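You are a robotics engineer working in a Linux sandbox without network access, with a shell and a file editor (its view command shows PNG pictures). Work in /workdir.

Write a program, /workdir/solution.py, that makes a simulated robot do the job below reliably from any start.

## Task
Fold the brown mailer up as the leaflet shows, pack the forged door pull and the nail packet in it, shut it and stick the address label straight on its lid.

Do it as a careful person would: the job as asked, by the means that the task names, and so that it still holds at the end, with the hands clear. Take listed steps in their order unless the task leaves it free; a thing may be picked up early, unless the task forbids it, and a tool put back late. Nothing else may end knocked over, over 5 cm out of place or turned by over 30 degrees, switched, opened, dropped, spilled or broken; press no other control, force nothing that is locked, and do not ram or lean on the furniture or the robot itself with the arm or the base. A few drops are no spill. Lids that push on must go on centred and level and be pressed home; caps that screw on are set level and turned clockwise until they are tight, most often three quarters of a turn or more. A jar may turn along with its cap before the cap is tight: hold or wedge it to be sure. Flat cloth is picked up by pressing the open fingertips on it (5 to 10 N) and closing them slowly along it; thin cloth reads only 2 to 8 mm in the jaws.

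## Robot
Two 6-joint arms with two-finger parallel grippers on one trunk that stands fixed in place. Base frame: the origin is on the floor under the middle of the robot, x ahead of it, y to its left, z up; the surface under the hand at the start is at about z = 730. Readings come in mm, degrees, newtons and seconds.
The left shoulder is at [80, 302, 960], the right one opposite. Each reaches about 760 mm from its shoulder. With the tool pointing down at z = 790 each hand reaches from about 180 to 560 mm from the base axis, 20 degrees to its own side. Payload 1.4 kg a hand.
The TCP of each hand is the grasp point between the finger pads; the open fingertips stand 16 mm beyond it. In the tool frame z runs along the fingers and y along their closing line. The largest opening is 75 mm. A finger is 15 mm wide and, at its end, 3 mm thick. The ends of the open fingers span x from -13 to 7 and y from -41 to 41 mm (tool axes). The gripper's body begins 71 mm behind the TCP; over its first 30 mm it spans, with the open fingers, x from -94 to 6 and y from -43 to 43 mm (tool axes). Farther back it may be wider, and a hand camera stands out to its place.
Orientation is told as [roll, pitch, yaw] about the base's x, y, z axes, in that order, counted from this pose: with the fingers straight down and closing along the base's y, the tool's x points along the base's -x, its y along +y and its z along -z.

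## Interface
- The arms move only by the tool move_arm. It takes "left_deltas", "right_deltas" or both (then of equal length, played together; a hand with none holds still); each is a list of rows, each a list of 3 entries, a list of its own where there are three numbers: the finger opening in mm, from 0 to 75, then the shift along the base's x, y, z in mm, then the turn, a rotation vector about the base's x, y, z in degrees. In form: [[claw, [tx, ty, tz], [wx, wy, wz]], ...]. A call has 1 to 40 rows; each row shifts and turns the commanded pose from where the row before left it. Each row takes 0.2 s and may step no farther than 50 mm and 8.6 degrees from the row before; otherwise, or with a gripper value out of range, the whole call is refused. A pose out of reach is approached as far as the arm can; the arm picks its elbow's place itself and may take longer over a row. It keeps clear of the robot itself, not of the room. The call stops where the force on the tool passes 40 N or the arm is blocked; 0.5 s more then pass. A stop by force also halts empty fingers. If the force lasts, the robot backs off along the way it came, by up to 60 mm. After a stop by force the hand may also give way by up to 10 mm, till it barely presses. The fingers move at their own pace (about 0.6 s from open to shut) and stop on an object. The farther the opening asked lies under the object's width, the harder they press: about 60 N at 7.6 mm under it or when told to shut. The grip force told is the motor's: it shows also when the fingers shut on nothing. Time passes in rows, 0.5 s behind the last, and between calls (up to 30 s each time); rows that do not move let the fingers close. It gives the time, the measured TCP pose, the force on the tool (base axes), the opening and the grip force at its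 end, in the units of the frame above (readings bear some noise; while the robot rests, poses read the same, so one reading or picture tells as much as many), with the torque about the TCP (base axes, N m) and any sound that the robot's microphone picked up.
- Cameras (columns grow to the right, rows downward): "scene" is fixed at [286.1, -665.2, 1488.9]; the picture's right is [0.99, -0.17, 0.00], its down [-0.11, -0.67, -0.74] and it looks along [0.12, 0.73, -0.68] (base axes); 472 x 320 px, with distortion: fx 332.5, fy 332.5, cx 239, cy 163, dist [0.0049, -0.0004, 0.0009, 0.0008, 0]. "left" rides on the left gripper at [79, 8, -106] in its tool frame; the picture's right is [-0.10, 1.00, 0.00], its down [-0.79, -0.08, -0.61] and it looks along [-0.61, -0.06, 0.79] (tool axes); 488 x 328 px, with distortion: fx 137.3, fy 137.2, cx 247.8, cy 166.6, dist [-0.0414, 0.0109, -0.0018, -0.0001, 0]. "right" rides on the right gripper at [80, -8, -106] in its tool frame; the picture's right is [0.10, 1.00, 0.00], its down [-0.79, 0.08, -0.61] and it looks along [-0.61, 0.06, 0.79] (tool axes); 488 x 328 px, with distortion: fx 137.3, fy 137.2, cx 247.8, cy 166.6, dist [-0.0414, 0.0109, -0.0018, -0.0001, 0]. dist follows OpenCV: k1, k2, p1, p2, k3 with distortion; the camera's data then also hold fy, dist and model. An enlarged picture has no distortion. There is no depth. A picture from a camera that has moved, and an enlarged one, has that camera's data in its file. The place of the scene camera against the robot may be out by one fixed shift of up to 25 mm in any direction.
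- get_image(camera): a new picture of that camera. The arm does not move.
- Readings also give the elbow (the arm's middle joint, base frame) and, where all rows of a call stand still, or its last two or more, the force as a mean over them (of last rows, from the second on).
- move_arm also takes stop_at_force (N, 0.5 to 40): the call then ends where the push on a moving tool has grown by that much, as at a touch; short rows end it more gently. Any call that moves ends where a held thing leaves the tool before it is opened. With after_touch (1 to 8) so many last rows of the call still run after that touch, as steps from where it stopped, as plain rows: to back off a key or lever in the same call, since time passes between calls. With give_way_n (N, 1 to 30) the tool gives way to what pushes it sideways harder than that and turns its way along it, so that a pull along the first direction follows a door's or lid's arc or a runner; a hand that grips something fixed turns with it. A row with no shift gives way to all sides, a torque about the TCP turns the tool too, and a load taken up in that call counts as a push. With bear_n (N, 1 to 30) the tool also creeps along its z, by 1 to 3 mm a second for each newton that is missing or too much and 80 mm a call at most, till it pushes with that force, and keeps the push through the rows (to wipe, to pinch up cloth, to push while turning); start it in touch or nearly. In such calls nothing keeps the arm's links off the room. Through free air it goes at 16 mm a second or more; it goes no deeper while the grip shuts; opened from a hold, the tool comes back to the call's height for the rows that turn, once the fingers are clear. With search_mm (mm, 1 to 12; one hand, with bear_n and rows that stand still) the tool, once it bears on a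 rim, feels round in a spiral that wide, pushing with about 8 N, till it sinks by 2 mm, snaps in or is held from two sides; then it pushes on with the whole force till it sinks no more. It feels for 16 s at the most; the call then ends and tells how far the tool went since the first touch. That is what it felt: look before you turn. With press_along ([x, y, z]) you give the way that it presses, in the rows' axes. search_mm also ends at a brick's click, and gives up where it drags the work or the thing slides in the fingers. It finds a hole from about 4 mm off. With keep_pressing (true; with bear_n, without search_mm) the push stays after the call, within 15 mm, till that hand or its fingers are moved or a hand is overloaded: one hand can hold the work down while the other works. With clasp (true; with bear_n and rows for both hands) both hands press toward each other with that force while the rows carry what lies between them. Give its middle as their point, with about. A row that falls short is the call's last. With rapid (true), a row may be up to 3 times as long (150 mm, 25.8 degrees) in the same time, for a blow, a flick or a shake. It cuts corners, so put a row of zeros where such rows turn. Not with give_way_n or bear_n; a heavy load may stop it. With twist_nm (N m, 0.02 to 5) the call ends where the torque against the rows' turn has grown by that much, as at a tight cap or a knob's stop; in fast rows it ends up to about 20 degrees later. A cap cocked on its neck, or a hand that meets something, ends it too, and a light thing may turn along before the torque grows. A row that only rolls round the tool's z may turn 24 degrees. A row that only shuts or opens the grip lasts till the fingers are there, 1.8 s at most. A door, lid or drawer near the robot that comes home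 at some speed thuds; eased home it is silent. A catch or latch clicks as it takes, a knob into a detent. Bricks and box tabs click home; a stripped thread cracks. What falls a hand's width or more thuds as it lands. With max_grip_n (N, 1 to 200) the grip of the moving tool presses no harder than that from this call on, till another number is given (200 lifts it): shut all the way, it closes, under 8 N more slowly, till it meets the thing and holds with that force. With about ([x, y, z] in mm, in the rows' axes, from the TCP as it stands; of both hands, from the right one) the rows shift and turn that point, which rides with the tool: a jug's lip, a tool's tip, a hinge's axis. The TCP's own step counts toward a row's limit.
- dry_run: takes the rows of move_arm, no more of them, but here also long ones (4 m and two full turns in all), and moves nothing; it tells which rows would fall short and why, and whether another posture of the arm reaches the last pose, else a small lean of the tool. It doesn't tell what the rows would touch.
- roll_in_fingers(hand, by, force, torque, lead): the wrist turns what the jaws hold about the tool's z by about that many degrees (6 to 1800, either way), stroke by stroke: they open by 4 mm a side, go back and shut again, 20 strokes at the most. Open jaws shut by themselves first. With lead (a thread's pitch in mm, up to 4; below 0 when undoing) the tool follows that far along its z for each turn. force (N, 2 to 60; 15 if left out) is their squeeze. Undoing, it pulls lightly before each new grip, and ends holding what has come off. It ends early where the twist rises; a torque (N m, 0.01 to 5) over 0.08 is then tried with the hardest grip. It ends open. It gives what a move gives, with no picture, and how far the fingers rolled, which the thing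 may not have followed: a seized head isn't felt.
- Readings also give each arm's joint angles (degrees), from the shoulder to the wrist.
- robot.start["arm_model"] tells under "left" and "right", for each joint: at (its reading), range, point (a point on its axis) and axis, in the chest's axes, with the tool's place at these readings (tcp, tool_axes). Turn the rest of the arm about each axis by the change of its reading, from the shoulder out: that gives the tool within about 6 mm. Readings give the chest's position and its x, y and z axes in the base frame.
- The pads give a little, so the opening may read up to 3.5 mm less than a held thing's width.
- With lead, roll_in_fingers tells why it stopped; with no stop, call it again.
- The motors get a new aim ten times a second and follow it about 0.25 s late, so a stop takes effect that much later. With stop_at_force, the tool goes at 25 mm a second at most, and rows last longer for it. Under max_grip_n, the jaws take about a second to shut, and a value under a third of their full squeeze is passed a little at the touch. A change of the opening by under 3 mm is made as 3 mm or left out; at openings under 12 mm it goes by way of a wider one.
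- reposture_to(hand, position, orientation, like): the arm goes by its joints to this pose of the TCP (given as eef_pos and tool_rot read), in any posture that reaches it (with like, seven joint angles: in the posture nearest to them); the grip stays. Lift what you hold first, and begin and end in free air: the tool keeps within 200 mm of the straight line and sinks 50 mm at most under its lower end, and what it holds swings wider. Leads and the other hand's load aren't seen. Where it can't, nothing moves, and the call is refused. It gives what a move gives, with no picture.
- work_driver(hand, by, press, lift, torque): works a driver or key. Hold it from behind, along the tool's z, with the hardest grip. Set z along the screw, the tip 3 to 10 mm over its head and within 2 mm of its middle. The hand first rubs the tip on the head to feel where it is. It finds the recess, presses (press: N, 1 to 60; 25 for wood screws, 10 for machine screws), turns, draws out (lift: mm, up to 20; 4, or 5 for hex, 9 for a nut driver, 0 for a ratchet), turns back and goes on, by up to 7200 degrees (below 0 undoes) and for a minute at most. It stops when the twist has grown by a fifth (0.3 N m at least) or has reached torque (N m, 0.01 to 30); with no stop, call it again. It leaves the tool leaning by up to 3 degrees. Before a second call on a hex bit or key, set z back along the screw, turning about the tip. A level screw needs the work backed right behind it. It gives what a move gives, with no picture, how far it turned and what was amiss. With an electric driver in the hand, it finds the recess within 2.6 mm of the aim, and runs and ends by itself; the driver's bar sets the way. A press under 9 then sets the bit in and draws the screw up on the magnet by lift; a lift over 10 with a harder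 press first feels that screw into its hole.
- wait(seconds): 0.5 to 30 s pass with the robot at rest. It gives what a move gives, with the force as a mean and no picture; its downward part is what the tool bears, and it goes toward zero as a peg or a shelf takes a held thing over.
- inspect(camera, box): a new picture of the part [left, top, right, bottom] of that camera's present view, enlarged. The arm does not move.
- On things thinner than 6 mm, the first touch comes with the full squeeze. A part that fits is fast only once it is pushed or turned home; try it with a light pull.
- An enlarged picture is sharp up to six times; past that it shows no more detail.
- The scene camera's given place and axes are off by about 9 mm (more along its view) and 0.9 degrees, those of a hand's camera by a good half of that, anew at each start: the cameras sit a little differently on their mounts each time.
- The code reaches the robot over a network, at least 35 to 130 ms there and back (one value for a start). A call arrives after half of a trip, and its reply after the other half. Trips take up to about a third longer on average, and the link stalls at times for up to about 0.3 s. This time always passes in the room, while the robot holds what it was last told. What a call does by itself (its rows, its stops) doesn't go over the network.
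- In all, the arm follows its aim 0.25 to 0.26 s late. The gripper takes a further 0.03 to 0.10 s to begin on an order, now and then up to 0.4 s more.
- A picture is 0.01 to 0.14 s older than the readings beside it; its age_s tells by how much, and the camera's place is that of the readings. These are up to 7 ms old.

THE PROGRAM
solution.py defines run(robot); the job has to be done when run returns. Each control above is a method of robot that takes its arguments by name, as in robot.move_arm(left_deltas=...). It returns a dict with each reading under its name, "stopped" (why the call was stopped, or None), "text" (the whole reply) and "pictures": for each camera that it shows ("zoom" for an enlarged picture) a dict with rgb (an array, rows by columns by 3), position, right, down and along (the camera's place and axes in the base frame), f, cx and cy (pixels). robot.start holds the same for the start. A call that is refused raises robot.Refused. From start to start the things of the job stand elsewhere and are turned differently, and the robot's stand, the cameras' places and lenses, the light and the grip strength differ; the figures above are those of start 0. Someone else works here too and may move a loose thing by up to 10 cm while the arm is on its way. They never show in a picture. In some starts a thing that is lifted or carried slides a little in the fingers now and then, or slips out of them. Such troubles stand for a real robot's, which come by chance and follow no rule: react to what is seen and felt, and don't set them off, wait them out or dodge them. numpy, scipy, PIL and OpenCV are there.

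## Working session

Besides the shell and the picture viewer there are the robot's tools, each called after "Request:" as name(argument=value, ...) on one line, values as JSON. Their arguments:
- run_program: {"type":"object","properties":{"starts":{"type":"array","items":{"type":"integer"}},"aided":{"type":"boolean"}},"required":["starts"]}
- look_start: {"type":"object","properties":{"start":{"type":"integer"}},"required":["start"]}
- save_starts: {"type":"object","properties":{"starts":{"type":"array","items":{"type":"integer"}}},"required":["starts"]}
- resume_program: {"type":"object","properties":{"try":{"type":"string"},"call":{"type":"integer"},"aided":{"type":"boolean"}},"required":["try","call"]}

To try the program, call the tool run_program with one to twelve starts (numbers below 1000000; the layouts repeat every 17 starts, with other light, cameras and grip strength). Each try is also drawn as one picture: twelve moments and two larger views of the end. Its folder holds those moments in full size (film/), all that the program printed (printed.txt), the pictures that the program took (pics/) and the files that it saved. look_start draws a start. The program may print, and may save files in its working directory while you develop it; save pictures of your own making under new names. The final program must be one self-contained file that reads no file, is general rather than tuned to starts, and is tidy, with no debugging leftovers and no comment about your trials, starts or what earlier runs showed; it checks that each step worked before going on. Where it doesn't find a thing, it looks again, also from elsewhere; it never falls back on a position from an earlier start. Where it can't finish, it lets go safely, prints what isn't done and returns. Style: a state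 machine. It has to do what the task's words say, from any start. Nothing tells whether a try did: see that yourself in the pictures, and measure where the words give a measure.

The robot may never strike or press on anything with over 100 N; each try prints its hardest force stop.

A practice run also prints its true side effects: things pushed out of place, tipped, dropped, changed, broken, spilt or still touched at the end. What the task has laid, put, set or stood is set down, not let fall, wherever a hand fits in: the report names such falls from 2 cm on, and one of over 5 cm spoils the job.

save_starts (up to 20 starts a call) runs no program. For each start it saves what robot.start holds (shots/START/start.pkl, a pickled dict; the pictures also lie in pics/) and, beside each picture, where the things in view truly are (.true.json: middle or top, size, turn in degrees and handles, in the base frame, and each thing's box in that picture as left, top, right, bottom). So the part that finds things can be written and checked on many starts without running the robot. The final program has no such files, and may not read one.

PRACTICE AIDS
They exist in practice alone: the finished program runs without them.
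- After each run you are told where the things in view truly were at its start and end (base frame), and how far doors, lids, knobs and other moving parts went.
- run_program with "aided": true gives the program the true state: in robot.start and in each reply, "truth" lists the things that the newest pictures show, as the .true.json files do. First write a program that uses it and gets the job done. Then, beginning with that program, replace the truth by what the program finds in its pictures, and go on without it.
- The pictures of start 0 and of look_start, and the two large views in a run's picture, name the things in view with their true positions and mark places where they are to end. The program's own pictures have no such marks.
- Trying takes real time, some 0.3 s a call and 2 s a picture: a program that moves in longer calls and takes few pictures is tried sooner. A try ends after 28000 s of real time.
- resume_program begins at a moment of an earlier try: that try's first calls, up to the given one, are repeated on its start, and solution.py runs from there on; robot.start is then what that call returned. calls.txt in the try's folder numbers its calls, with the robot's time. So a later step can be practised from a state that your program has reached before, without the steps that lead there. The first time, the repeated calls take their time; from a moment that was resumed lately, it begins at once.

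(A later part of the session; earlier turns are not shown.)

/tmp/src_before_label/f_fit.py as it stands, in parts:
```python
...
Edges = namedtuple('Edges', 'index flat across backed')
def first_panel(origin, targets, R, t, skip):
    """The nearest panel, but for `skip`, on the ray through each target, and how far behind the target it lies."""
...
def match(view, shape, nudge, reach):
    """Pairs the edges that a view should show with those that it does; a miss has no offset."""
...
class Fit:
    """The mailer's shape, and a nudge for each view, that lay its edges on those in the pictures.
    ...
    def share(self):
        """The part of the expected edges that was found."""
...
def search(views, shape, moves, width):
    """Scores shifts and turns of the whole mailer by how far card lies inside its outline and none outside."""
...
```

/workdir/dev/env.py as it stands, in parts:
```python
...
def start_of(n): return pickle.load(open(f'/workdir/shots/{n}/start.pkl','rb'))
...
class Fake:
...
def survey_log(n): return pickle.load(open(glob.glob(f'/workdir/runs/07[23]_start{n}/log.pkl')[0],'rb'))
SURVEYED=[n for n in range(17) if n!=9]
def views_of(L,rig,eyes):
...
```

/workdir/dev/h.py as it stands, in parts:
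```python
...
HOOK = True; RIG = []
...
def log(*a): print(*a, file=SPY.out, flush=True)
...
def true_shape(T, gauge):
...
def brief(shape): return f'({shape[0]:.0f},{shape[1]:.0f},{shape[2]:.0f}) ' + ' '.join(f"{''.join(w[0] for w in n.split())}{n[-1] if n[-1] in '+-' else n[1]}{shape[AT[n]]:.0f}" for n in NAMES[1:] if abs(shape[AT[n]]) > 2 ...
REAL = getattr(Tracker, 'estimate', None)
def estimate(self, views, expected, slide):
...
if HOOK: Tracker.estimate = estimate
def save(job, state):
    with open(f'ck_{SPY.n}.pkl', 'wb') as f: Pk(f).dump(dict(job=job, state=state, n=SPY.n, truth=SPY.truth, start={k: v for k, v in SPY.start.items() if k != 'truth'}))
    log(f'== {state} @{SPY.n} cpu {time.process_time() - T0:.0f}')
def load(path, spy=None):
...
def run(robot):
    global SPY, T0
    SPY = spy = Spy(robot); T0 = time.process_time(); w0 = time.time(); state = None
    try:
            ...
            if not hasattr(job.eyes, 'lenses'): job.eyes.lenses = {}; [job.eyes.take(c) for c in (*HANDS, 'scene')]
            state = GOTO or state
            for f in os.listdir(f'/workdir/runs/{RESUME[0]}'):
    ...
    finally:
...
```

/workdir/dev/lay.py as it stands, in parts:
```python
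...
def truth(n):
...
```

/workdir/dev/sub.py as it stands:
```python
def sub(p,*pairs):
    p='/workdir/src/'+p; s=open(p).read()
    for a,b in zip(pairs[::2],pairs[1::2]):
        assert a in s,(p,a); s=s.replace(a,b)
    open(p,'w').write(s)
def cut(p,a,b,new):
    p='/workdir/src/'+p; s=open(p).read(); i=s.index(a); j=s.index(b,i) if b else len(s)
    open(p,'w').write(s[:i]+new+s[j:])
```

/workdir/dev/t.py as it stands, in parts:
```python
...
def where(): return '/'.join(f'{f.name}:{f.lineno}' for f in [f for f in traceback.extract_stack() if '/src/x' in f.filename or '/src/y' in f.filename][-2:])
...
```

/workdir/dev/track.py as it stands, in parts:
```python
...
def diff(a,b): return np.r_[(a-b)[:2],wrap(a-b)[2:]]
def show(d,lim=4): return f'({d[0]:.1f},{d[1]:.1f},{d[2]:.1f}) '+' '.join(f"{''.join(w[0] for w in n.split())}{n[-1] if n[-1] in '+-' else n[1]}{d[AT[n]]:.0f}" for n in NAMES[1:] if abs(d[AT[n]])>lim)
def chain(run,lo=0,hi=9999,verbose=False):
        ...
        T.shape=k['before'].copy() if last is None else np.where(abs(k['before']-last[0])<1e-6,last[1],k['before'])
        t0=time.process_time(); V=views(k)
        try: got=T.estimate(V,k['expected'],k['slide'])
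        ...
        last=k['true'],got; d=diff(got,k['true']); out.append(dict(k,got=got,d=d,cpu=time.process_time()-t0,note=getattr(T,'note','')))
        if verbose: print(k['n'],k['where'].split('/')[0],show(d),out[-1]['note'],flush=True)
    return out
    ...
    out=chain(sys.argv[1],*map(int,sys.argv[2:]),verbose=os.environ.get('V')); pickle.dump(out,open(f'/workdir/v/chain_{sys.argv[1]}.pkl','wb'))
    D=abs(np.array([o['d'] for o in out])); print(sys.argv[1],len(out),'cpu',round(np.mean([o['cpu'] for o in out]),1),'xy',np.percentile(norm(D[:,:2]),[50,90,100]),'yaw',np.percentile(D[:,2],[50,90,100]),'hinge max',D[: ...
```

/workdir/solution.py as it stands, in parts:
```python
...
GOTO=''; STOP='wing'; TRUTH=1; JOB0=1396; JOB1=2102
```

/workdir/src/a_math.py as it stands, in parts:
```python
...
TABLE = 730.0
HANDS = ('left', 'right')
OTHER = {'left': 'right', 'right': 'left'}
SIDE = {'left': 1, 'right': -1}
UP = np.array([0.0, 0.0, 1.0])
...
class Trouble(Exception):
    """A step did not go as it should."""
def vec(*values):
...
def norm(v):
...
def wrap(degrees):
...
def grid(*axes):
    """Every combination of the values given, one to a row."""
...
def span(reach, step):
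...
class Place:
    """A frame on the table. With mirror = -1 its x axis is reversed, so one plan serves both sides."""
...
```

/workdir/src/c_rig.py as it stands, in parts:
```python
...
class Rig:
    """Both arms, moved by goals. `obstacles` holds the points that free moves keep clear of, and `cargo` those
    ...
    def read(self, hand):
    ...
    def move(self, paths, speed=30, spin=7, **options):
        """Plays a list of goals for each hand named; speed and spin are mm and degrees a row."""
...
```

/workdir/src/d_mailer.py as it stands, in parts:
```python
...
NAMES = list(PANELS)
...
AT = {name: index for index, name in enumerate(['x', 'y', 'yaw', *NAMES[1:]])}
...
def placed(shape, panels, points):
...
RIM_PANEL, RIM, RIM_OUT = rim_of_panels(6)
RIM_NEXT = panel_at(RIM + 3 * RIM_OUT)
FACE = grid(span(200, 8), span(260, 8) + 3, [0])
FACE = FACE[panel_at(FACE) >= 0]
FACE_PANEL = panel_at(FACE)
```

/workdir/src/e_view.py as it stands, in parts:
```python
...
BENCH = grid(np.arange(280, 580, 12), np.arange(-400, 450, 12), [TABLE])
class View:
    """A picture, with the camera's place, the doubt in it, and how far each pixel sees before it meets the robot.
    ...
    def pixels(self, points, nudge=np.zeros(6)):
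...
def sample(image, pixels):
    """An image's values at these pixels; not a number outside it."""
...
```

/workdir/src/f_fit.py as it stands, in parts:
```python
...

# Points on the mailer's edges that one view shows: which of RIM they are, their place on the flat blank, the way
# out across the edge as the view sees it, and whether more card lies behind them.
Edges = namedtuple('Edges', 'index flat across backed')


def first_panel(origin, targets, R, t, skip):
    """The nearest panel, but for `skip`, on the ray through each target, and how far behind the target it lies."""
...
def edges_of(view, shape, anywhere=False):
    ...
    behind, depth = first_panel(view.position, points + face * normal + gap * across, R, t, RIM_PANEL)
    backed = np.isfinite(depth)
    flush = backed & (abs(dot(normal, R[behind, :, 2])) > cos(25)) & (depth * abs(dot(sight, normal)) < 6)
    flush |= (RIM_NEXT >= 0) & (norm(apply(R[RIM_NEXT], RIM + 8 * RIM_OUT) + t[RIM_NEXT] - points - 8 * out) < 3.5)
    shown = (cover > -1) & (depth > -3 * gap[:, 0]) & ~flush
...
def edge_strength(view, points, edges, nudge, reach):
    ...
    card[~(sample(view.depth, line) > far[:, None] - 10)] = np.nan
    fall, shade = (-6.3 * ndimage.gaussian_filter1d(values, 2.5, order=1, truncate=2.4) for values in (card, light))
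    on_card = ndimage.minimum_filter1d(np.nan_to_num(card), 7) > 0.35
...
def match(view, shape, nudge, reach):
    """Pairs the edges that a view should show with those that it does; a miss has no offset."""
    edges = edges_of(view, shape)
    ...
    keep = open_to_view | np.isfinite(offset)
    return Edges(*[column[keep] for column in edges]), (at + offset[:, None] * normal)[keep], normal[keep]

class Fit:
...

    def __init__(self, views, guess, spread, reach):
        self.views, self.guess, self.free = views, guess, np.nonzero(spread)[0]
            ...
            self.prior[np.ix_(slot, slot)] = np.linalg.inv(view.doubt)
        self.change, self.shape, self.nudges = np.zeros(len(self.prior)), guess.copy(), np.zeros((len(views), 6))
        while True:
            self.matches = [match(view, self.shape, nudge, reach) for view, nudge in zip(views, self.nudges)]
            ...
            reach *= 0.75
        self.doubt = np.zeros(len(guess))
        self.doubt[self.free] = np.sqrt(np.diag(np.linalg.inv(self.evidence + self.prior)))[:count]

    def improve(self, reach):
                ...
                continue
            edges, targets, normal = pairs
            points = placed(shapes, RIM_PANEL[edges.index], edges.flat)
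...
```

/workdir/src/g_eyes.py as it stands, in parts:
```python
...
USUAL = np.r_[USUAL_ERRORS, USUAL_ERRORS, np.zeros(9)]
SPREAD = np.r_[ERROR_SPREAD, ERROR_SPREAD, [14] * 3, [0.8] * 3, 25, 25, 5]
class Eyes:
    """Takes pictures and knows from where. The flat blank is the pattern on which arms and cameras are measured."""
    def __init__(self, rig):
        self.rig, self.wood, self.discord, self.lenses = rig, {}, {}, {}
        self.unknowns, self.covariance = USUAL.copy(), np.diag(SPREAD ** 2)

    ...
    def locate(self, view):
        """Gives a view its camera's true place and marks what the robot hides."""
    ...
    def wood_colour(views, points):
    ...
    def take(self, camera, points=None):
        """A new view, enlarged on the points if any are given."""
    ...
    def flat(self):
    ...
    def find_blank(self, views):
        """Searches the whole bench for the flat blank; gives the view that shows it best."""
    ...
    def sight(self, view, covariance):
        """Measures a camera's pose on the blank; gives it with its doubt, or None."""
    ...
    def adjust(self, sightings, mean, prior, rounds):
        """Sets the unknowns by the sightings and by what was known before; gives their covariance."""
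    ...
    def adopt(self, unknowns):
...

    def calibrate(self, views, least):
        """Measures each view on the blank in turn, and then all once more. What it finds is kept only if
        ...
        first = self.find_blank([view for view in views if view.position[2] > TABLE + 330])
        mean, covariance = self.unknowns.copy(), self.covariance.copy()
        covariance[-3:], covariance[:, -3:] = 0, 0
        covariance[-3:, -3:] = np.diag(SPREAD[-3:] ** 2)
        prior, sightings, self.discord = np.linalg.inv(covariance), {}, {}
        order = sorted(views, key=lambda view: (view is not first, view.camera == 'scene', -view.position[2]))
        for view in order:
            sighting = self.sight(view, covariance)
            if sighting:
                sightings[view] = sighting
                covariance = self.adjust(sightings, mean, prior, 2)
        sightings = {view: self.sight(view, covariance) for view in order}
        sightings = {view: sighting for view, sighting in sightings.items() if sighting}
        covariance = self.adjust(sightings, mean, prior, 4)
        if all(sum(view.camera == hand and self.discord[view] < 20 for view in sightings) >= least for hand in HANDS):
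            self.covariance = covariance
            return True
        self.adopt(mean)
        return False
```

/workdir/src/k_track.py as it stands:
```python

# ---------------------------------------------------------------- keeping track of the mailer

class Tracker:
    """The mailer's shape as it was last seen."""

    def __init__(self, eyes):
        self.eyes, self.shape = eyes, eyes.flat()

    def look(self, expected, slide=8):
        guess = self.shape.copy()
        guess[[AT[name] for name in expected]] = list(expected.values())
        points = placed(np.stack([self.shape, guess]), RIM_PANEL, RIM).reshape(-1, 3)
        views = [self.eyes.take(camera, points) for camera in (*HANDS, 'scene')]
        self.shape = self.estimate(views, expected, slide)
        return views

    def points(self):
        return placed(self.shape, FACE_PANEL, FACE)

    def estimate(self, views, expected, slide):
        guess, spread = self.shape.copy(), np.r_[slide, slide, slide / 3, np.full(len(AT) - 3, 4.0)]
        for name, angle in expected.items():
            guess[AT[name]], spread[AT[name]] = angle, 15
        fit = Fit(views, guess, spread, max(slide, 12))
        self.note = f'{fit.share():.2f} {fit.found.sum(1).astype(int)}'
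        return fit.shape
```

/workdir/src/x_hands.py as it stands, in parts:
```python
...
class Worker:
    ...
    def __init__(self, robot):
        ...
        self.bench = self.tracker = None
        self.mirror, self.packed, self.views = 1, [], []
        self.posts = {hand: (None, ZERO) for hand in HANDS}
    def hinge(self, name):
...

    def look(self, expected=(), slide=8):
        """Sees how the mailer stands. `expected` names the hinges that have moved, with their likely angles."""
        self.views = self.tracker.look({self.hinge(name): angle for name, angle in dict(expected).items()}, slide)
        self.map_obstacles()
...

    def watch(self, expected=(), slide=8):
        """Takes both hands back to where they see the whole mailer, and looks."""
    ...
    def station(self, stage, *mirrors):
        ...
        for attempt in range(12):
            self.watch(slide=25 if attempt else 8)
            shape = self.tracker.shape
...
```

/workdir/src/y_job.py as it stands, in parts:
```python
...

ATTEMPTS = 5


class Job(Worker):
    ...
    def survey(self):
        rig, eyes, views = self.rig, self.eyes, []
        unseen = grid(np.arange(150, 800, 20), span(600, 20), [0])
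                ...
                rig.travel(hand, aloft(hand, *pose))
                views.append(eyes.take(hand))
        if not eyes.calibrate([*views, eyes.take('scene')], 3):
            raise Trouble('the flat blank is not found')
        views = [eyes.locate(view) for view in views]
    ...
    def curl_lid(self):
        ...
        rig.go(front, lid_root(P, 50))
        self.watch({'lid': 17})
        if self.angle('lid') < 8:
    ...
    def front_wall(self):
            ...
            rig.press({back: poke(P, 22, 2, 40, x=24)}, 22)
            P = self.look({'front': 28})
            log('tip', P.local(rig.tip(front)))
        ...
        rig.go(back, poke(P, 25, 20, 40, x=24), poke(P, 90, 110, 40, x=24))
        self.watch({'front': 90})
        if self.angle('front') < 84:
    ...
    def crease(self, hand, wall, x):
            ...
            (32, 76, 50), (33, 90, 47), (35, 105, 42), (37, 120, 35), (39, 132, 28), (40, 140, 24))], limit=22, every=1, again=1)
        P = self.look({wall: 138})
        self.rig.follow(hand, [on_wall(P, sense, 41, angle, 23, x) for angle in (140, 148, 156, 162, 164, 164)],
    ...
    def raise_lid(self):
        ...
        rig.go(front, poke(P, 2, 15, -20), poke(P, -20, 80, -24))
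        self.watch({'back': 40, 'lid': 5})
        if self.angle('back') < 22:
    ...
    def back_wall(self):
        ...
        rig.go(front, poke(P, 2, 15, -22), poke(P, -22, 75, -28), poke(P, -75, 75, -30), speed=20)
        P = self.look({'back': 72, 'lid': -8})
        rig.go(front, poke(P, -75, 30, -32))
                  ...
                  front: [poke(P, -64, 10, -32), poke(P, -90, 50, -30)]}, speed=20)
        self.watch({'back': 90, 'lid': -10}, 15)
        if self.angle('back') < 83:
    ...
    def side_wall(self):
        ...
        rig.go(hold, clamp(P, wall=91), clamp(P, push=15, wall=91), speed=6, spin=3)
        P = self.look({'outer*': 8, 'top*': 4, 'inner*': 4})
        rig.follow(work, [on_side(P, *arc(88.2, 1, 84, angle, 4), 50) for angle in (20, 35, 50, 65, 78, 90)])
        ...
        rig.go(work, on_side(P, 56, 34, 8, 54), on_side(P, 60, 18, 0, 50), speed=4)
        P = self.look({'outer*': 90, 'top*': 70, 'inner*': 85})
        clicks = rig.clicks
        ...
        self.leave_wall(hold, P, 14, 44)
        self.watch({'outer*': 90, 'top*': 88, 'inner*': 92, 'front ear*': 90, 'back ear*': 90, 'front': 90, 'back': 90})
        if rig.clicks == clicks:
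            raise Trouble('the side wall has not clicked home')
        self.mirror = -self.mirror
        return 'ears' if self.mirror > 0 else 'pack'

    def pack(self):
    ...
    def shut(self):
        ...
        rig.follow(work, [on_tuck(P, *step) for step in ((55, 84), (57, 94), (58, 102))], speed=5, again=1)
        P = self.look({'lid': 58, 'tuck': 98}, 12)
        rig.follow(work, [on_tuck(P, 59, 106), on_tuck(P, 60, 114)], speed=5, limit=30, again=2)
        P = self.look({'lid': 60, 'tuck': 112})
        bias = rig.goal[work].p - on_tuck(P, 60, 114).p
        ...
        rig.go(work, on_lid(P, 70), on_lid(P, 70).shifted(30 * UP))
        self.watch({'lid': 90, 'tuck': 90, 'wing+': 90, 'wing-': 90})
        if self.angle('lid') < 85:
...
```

```bash
cd /workdir && python3 - <<'E'
exec(open('/workdir/dev/sub.py').read())
open('/workdir/src/k_track.py','w').write('''

# ---------------------------------------------------------------- keeping track of the mailer

# For each kind of hinge: the angles that it can stand at, in steps that move its far edge by a few millimetres.
SWING = {'front': (0, 165, 6), 'back': (0, 165, 2.5), 'lid': (-40, 95, 2.5), 'tuck': (-30, 125, 7),
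         'front ear': (-80, 150, 7), 'back ear': (-80, 150, 7), 'wing': (-20, 170, 7), 'outer': (0, 95, 4),
         'top': (0, 105, 6), 'inner': (0, 110, 7)}


def support(views, nudges, shape):
    """How well pictures bear a shape out: the edges found, less those missed, less card that is not there."""
    total, face = 0, placed(shape, FACE_PANEL[::2], FACE[::2])
    for view, nudge in zip(views, nudges):
        pairs = match(view, shape, nudge, 4)
        if pairs:
            total += ((pairs.merit - 0.35) * np.where(pairs.edges.backed, 0.5, 1)).sum()
        card, light, depth = (sample(image, view.pixels(face, nudge)) for image in (view.card, view.light, view.depth))
        total -= 2 * (0.4 - card)[(card < 0.4) & (light > view.gloom) & (depth > norm(face - view.position))].sum()
    return total


class Tracker:
    """The mailer's shape as it was last seen. `locked` names the hinges that can no longer move."""

    def __init__(self, eyes):
        self.eyes, self.shape, self.locked = eyes, eyes.flat(), set()

    def points(self):
        return placed(self.shape, FACE_PANEL, FACE)

    def guess(self, angles):
        shape = self.shape.copy()
        shape[[AT[name] for name in angles]] = list(angles.values())
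        return shape

    def lock(self, angles):
        self.shape = self.guess(angles)
        self.locked.update(angles)

    def look(self, expected, slide):
        """Fits the shape to new pictures. If it is not where it was, it is sought in a wide circle round there."""
        points = placed(np.stack([self.shape, self.guess(expected)]), RIM_PANEL, RIM).reshape(-1, 3)
        fit = self.estimate([self.eyes.take(camera, points) for camera in CAMERAS], self.guess(expected), expected, slide)
        if fit.share() < 0.3:
            views, guess = [self.eyes.take(camera) for camera in CAMERAS], self.guess(expected)
            moves = grid(span(140, 10), span(140, 10), span(42, 6))
            guess[:3] += moves[search(views, guess, moves, 9).argmax()]
            fit = max(fit, self.estimate(views, guess, expected, 10), key=Fit.share)
        if fit.share() < 0.25:
            raise Trouble('the mailer is not seen')
        self.shape = fit.shape

    def estimate(self, views, guess, moved, slide):
        """Fits from a guess; each hinge that may have moved is first swung through all its angles."""
        spread = vec(slide, slide, slide / 3, *[0 if name in self.locked else 8 if name in moved else 2 for name in NAMES[1:]])
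        fit = Fit(views, guess, spread, 5 + 1.5 * slide)
        shape = fit.shape.copy()
        for name in [name for name in NAMES[1:] if name in moved and name not in self.locked]:
            angles = np.r_[shape[AT[name]], np.arange(*SWING[name.rstrip('+-')])]
            trials = shape + np.outer(angles - angles[0], np.eye(len(AT))[AT[name]])
            surprise = np.minimum(((angles - guess[AT[name]]) / 15) ** 2, 7)
            shape = trials[(vec(*[support(views, fit.nudges, trial) for trial in trials]) - surprise).argmax()]
        changed = abs(shape - fit.shape) > 0
        return Fit(views, np.where(changed, shape, guess), spread, 7, shape) if changed.any() else fit
''')
sub('a_math.py',"HANDS = ('left', 'right')\n","HANDS = ('left', 'right')\nCAMERAS = (*HANDS, 'scene')\n")
sub('f_fit.py',"Edges = namedtuple('Edges', 'index flat across backed')\n","""Edges = namedtuple('Edges', 'index flat across backed')
# Such edges, the pixel at which each was found (not a number if it was not), the way across it, and how clear it is.
Pairs = namedtuple('Pairs', 'edges pixels normal merit')
""",
"return Edges(*[column[keep] for column in edges]), (at + offset[:, None] * normal)[keep], normal[keep]",
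"""return Pairs(Edges(*[column[keep] for column in edges]), (at + offset[:, None] * normal)[keep], normal[keep],
                 merit[best][keep])""","those that it does; a miss has no offset.","those that it does.",
"edges, targets, normal = pairs","edges, targets, normal, _ = pairs",
"def __init__(self, views, guess, spread, reach):","def __init__(self, views, guess, spread, reach, start=None):",
"        self.change, self.shape, self.nudges = np.zeros(len(self.prior)), guess.copy(), np.zeros((len(views), 6))\n",
"""        self.shape, self.nudges = (guess if start is None else start).copy(), np.zeros((len(views), 6))
        self.change = np.r_[(self.shape - guess)[self.free], self.nudges.ravel()]
""",
"""        self.doubt = np.zeros(len(guess))
        self.doubt[self.free] = np.sqrt(np.diag(np.linalg.inv(self.evidence + self.prior)))[:count]
""","",
"""    backed = np.isfinite(depth)
""","""    backed = np.isfinite(depth)
    backed |= np.isfinite(first_panel(view.position, points + 0.8 * across, R, t, RIM_PANEL)[1]) & (RIM_NEXT >= 0) & INNER
""" if False else """    backed = np.isfinite(depth)
""",
"""    fall, shade = (-6.3""","""    card[light < np.fmax.accumulate(light, 1) - np.where(edges.backed, 9, SHADOW)[:, None]] *= 0
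    fall, shade = (-6.3""","# Points on the mailer's edges that","SHADOW = 0.5\n# Points on the mailer's edges that")
sub('x_hands.py',"self.views = self.tracker.look(","self.tracker.look(","self.mirror, self.packed, self.views = 1, [], []","self.mirror, self.packed = 1, []",
"def look(self, expected=(), slide=8)","def look(self, expected=(), slide=4)","def watch(self, expected=(), slide=8)","def watch(self, expected=(), slide=4)","slide=25 if attempt else 8","slide=10 if attempt else 4")
sub('y_job.py',"self.watch({'lid': 17})","self.watch({'lid': 10})","self.look({'front': 28})","self.look({'front': 19, 'back': 6})",
"self.watch({'front': 90})","self.watch({'front': 91, 'front ear+': -39, 'front ear-': -39})","{'back': 40, 'lid': 5}","{'back': 40, 'lid': 19, 'tuck': 7}, 6",
"{'back': 72, 'lid': -8}","{'back': 66, 'lid': -3}","P = self.look({wall: 138})","P = self.look({wall: 138} if sense < 0 else {wall: 120}, 4 if sense < 0 else 8)",
"{'back': 90, 'lid': -10}, 15","{'back': 90, 'lid': -3, 'back ear+': -23, 'back ear-': -23}, 6","{'outer*': 8, 'top*': 4, 'inner*': 4}","{'outer*': 13}, 6","{'outer*': 90, 'top*': 70, 'inner*': 85}","{'outer*': 90, 'top*': 98, 'inner*': 42, 'front ear*': 90, 'back ear*': 90}",
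"{'lid': 58, 'tuck': 98}, 12","{'lid': 61, 'tuck': 86}","{'lid': 60, 'tuck': 112}","{'lid': 63, 'tuck': 99}","'wing+': 90, 'wing-': 90}","'wing+': 96, 'wing-': 96}")
cut('y_job.py',"        self.watch({'outer*': 90, 'top*': 88","        self.mirror = -self.mirror\n        return 'ears'","""        if rig.clicks == clicks:
            raise Trouble('the side wall has not clicked home')
        self.tracker.lock({self.hinge(name): angle for name, angle in CLICKED.items()})
        self.watch({'front': 90, 'back': 90}, 6)
""")
sub('y_job.py',"ATTEMPTS = 5\n","ATTEMPTS = 5\nCLICKED = {'front ear*': 89.5, 'back ear*': 89.5, 'outer*': 89.5, 'top*': 87, 'inner*': 92}\n")
# harness: TRUTH=1 acts on the truth, 2 on the estimate unless it is far out, 0 on the estimate
cut('../dev/h.py',"REAL = getattr","def save(job, state):",'''REAL = Tracker.estimate
def estimate(self, views, guess, moved, slide):
    if not hasattr(self, 'gauge'): t = SPY.truth0; self.gauge = Place(t['centre'], t['yaw']), Place(self.eyes.flat(), self.eyes.flat()[2])
    true = true_shape(SPY.truth, self.gauge); fr = [f for f in traceback.extract_stack() if JOB0 < f.lineno < JOB1 and f.filename == traceback.extract_stack()[-1].filename]
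    fit = REAL(self, views, guess, moved, slide); miss = np.r_[(fit.shape - true)[:2], wrap(fit.shape - true)[2:]]
    SPY.looks.append(dict(n=SPY.n, where='/'.join(f'{f.name}:{f.lineno - JOB0}' for f in fr[1:-1]), before=self.shape.copy(), guess=guess.copy(), expected=moved, locked=set(self.locked), slide=slide, true=true.copy(), got=fit.shape.copy(), share=fit.share(), tilt=SPY.truth['brown mailer']['tilt'], unknowns=self.eyes.unknowns, wood=self.eyes.wood, loads=[v.load for v in views]))
    bad = abs(miss) > np.r_[7, 7, 3, np.full(len(miss) - 3, 18)]
    log(f'#{SPY.n}', fr[-2].name, brief(true), f'ERR {miss[:3]} {fit.share():.2f}', *[f'{n}:{miss[AT[n]]:.0f}' for n in NAMES[1:] if abs(miss[AT[n]]) > 6 and n not in self.locked], 'BAD' * int(bad.any()))
    if TRUTH: fit.shape = np.where(bad | (TRUTH == 1), true, fit.shape); fit.found = fit.expected
    return fit
if HOOK: Tracker.estimate = estimate
''')
sub('../dev/h.py',"            state = GOTO","            if not hasattr(job.tracker, 'locked') and job.tracker: job.tracker.locked = set()\n            state = GOTO")
cut('../dev/track.py',"        t0=time.process_time()","        if verbose","""        t0=time.process_time(); V=views(k); E=dict(k['expected']); w=k['where'].split('/')[0]
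        if 'locked' in k: T.locked=k['locked']; T.lock({n:k['before'][AT[n]] for n in k['locked']})
        else:
            E={n:k['true'][AT[n]]+8*(-1)**k['n'] for n in NAMES[1:] if n in E or abs(k['true'][AT[n]]-T.shape[AT[n]])>15}; k['slide']=10 if k['slide']>12 else 4
            for m in '+-':
                if k['true'][AT['inner'+m]]>80: T.lock({n.replace('*',m):a for n,a in CLICKED.items()})
        fit=T.estimate(V,T.guess(E),E,k['slide']); got=fit.shape; T.note=f'{fit.share():.2f}'
        last=k['true'] if 'got' not in k else k.get('next',k['got']),got; d=diff(got,k['true']); d[[AT[n] for n in T.locked]]=0; out.append(dict(k,got=got,d=d,share=fit.share(),cpu=time.process_time()-t0,note=T.note))
""")
sub('../dev/track.py',"'hinge max'","'share',100*np.percentile([o['share'] for o in out],[0,10,50]),'hinge max'")
E
export OMP_NUM_THREADS=1; python3 dev/track.py 077_start0 & python3 dev/track.py 077_start8; wait; python3 dev/track.py 077_start5; python3 dev/bias.py | grep -v scene
```

```text
077_start0 59 cpu 1.0 xy [1.3 2.9 7.3] yaw [0.3 0.8 1.8] share [41.3 51.  65.8] hinge max [15  6  6  9  2  5  9  4  9 66  2  3 67  5 16  8]
077_start8 61 cpu 0.9 xy [ 2.   5.7 18.7] yaw [0.3 1.  1.6] share [20.8 31.9 54.2] hinge max [ 5 90  9  6  3  9 26  2 12 11  6 14 18 12 12  5]
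077_start5 46 cpu 1.0 xy [1.5 3.1 5.7] yaw [1.  1.6 2.1] share [36.2 66.1 74.2] hinge max [44  8  7  9  4  4  3  4 20  6  4  8  2  6  6  8]
 box B  14261 found 0.83 med -0.1 mad 2.0 in1.5 0.33
 box S  13132 found 0.91 med 0.7 mad 1.3 in1.5 0.49
 flat S  4485 found 0.90 med 0.1 mad 1.4 in1.5 0.48
 walls B  5539 found 0.89 med -0.6 mad 1.8 in1.5 0.36
 walls S  8583 found 0.86 med 0.2 mad 1.4 in1.5 0.45
```

```bash
cd /workdir && cat > dev/worst.py <<'E'
"""python3 dev/worst.py RUN... : the bad looks of the last offline chains"""
import sys; ARGS=sys.argv[1:]; sys.argv=sys.argv[:1]
exec(open('/workdir/dev/track.py').read())
for run in ARGS:
    print(run,end=': '); last=''
    for o in pickle.load(open(f'/workdir/v/chain_{run}.pkl','rb')):
        d=o['d']; s=show(d,float(os.environ.get('H',12))); h=s.split(')')[1]
        if norm(d[:2])>float(os.environ.get('P',5)) or abs(d[2])>2.2 or (h and h!=last and len(h)>len(last)) or o['share']<.33: print(o['n'],o['where'].split(':')[0][:5],s,o['note'],end='; ')
        last=h
    print()
E
python3 dev/worst.py 077_start0 077_start8 077_start5
```

```text
077_start0: 51 curl_ (0.1,-0.9,-0.3)  0.84; 156 front (-0.4,0.9,-0.9) fr15 0.62; 233 back_ (3.6,6.3,-0.6)  0.45; 342 side_ (1.4,-0.3,0.3) t--16 0.52; 455 side_ (-0.7,-0.4,0.1) i+66 0.60; 704 shut (0.4,0.5,-0.2) w--67 0.76; 
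077_start8: 51 curl_ (-0.1,-1.3,-0.2)  0.59; 131 front (3.9,-3.0,0.5)  0.28; 145 front (5.9,-1.6,0.4)  0.32; 207 back_ (3.1,1.6,0.3) ba90 0.21; 220 back_ (8.7,16.5,0.7)  0.25; 240 back_ (6.3,15.5,0.1) be-13 0.27; 243 ears (6.0,15.3,-0.0) be-14 0.29; 384 ears (-1.9,-4.8,-0.0)  0.61; 392 ears (-2.9,-5.2,-0.3)  0.64; 419 ears (-3.3,-3.9,0.9)  0.47; 427 ears (-4.1,-3.6,0.9)  0.50; 430 side_ (-4.4,-3.6,1.0)  0.50; 444 side_ (-2.5,-4.9,0.7)  0.63; 452 side_ (-1.9,-6.0,0.1)  0.59; 470 side_ (-1.9,-1.2,0.9) t+-12 0.45; 498 pack (-3.7,-3.8,-0.2)  0.56; 710 shut (0.6,2.4,-0.5)  0.31; 720 shut (0.0,-0.9,0.1) w+-26 w-18 0.67; 
077_start5: 51 curl_ (-0.8,-0.6,0.5)  0.78; 146 front (5.0,2.7,1.2) fr44 0.36; 475 side_ (-1.3,-0.6,1.0) t+-20 0.71; 
```

```bash
cd /workdir && python3 dev/tv.py 077_start8 207:t 240:t:c && python3 -c "
from PIL import Image; i=Image.open('v/m.png'); i.resize((i.width*3//4,i.height*3//4),Image.LANCZOS).save('v/m.png')"
```

```text
(no output)
```

View /workdir/v/m.png

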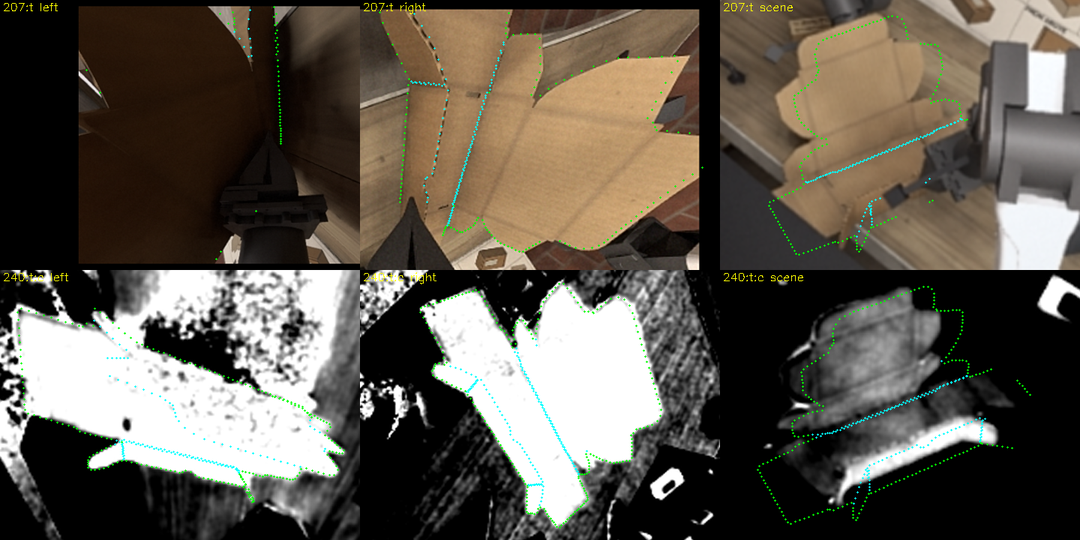

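```bash
cd /workdir && python3 - <<'E'
exec(open('/workdir/dev/sub.py').read())
sub('g_eyes.py',"""        sightings = {view: self.sight(view, covariance) for view in order}
""","""        blank = cKDTree(placed(self.flat(), FACE_PANEL, FACE))
        bare = BENCH[blank.query(BENCH)[0] > 35]
        self.wood = {camera: self.wood_colour([self.locate(view) for view in views if view.camera == camera], bare)
                     for camera in CAMERAS}
        sightings = {view: self.sight(view, covariance) for view in order}
        for view in [view for view in order if view.camera == 'scene' and sightings[view]][:1]:
            covariance = self.adjust({view: found for view, found in sightings.items() if found}, mean, prior, 2)
            sightings.update({view: self.sight(view, covariance) for view in order if view.camera == 'scene'})
""","""        if all(sum(view.camera == hand and self.discord[view] < 20 for view in sightings) >= least for hand in HANDS):
            self.covariance = covariance
""","""        agreeing = Counter(view.camera for view in sightings if self.discord[view] < 20)
        if all(agreeing[hand] >= least for hand in HANDS):
            self.cameras = [camera for camera in CAMERAS if agreeing[camera]]
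""","""        mean, covariance = self.unknowns.copy(), self.covariance.copy()
        covariance[-3:], covariance[:, -3:] = 0, 0
        covariance[-3:, -3:] = np.diag(SPREAD[-3:] ** 2)
""","""        mean, covariance = self.unknowns.copy(), np.diag(SPREAD ** 2)
""","self.unknowns, self.covariance = USUAL.copy(), np.diag(SPREAD ** 2)","self.unknowns, self.cameras = USUAL.copy(), CAMERAS")
sub('k_track.py',"for camera in CAMERAS], self.guess(expected), expected, slide)","for camera in self.eyes.cameras], self.guess(expected),\n                            expected, slide)","for camera in CAMERAS], self.guess(expected)\n","for camera in self.eyes.cameras], self.guess(expected)\n")
sub('y_job.py',"""                views.append(eyes.take(hand))
        if not eyes.calibrate([*views, eyes.take('scene')], 3):""","""                views.append(eyes.take(hand))
            scenes.append(eyes.take('scene'))
        if not eyes.calibrate(views + scenes, 3):""","rig, eyes, views = self.rig, self.eyes, []","rig, eyes, views, scenes = self.rig, self.eyes, [], [self.eyes.take('scene')]")
sub('../dev/h.py',"            state = GOTO","            if not hasattr(job.eyes, 'cameras'): job.eyes.cameras = CAMERAS\n            state = GOTO")
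E
cat > /tmp/s.py <<'E'
exec(open('/workdir/dev/env.py').read())
from multiprocessing import Pool
def one(n):
    L=survey_log(n); S=start_of(n); rig=Rig(Fake(S)); eyes=Eyes(rig); V=[eyes.locate(View(S['pictures']['scene'],'scene',rig))]+views_of(L,rig,eyes); w0=eyes.wood['scene']
    ok=eyes.calibrate(V,3); sv=[eyes.locate(v) for v in V if v.camera=='scene']
    return f"{n} {'ok' if ok else 'FAIL'} {sum(d<20 for v,d in eyes.discord.items() if v.camera!='scene')} {len(eyes.cameras)} {np.round(100*(eyes.wood['scene']-w0)).astype(int)} {[round(Fit([v],eyes.flat(),np.zeros(len(AT)),5).share(),1).item() for v in sv]}"
print(*Pool(2).map(one,SURVEYED),sep='; ')
E
export OMP_NUM_THREADS=1; python3 /tmp/s.py
```

```text
0 ok 20 3 [1 0] [0.8, 0.7, 0.9]; 1 ok 22 3 [-6 -7] [0.8, 0.8, 0.7]; 2 ok 22 3 [-1 -1] [0.9, 0.8, 0.8]; 3 ok 16 3 [0 0] [0.7, 0.7, 0.8]; 4 ok 21 3 [-6 -7] [0.9, 0.8, 0.8]; 5 ok 21 3 [-6 -7] [0.9, 0.8, 1.0]; 6 ok 22 3 [-5 -7] [0.8, 0.8, 0.9]; 7 ok 22 3 [-4 -7] [0.7, 0.6, 0.6]; 8 ok 21 3 [1 1] [0.9, 0.8, 0.8]; 10 ok 20 3 [-7 -7] [0.8, 0.8, 0.9]; 11 ok 21 3 [-7 -7] [0.9, 0.8, 0.9]; 12 ok 21 2 [-4 -7] [0.1, 0.1, 0.1]; 13 ok 21 3 [1 0] [0.8, 1.0, 0.0]; 14 ok 20 3 [-6 -7] [0.8, 0.7, 0.8]; 15 ok 22 3 [-6 -7] [0.8, 0.8, 0.8]; 16 ok 17 3 [0 0] [0.7, 0.6, 0.7]
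```

```bash
cd /workdir && python3 - <<'E'
exec(open('/workdir/dev/sub.py').read())
cut('g_eyes.py',"    def calibrate(self, views, least):","        agreeing = Counter",'''    def learn_wood(self, views, points):
        """Takes the commonest colour at these points as the wood's, for each camera."""
        self.wood = {camera: self.wood_colour([view for view in views if view.camera == camera], points) for camera in CAMERAS}
        for view in views:
            self.locate(view)

    def calibrate(self, views, least):
        """Measures each view on the blank in turn, and then all once more. What it finds is kept only if
        at least so many views of each hand agree."""
        self.learn_wood(views, BENCH)
        first = self.find_blank([view for view in views if view.camera in HANDS and view.position[2] > TABLE + 330])
        mean, covariance = self.unknowns.copy(), np.diag(SPREAD ** 2)
        prior, sightings, self.discord = np.linalg.inv(covariance), {}, {}
        order = sorted(views, key=lambda view: (view is not first, view.camera == 'scene', -view.position[2]))
        for view in order:
            if view is order[-sum(view.camera == 'scene' for view in views)]:
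                self.learn_wood(views, BENCH[cKDTree(placed(self.flat(), FACE_PANEL, FACE)).query(BENCH)[0] > 35])
            sighting = self.sight(view, covariance)
            if sighting:
                sightings[view] = sighting
                covariance = self.adjust(sightings, mean, prior, 2)
        sightings = {view: self.sight(view, covariance) for view in order}
        sightings = {view: sighting for view, sighting in sightings.items() if sighting}
        self.adjust(sightings, mean, prior, 4)
''')
sub('g_eyes.py',"""        order = sorted(views, key=lambda view: (view is not first, view.camera == 'scene', -view.position[2]))
        for view in order:
            if view is order[-sum(view.camera == 'scene' for view in views)]:
                self.learn_wood(views, BENCH[cKDTree(placed(self.flat(), FACE_PANEL, FACE)).query(BENCH)[0] > 35])
            sighting = self.sight(view, covariance)
            if sighting:
                sightings[view] = sighting
                covariance = self.adjust(sightings, mean, prior, 2)
        sightings = {view: self.sight(view, covariance) for view in order}
""","""        for cameras in (HANDS, ['scene']):
            for view in sorted(views, key=lambda view: (view is not first, -view.position[2])):
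                sighting = view.camera in cameras and self.sight(view, covariance)
                if sighting:
                    sightings[view] = sighting
                    covariance = self.adjust(sightings, mean, prior, 2)
            self.learn_wood(views, BENCH[cKDTree(placed(self.flat(), FACE_PANEL, FACE)).query(BENCH)[0] > 35])
        sightings = {view: self.sight(view, covariance) for view in views}
""","        self.adopt(mean)\n        return False","        self.adopt(USUAL.copy())\n        return False")
E
export OMP_NUM_THREADS=1; python3 /tmp/s.py | sed 's/\[[- 0-9]*\] //g'; TRUTH=2 ./b
```

```text
0 ok 21 3 [0.8, 0.7, 0.9]; 1 ok 22 3 [0.8, 0.8, 0.7]; 2 ok 22 3 [0.9, 0.8, 0.8]; 3 ok 19 3 [0.7, 0.8, 0.7]; 4 ok 21 3 [0.9, 0.8, 0.8]; 5 ok 21 3 [0.9, 0.8, 1.0]; 6 ok 22 3 [0.7, 0.8, 0.9]; 7 ok 22 3 [0.7, 0.6, 0.6]; 8 ok 21 3 [0.9, 0.8, 0.8]; 10 ok 20 3 [0.8, 0.7, 0.9]; 11 ok 21 3 [0.9, 0.8, 0.8]; 12 ok 21 2 [0.1, 0.1, 0.1]; 13 ok 22 3 [0.8, 1.0, 0.0]; 14 ok 20 3 [0.8, 0.7, 0.7]; 15 ok 22 3 [0.8, 0.8, 0.8]; 16 ok 15 3 [0.7, 0.6, 0.7]
```

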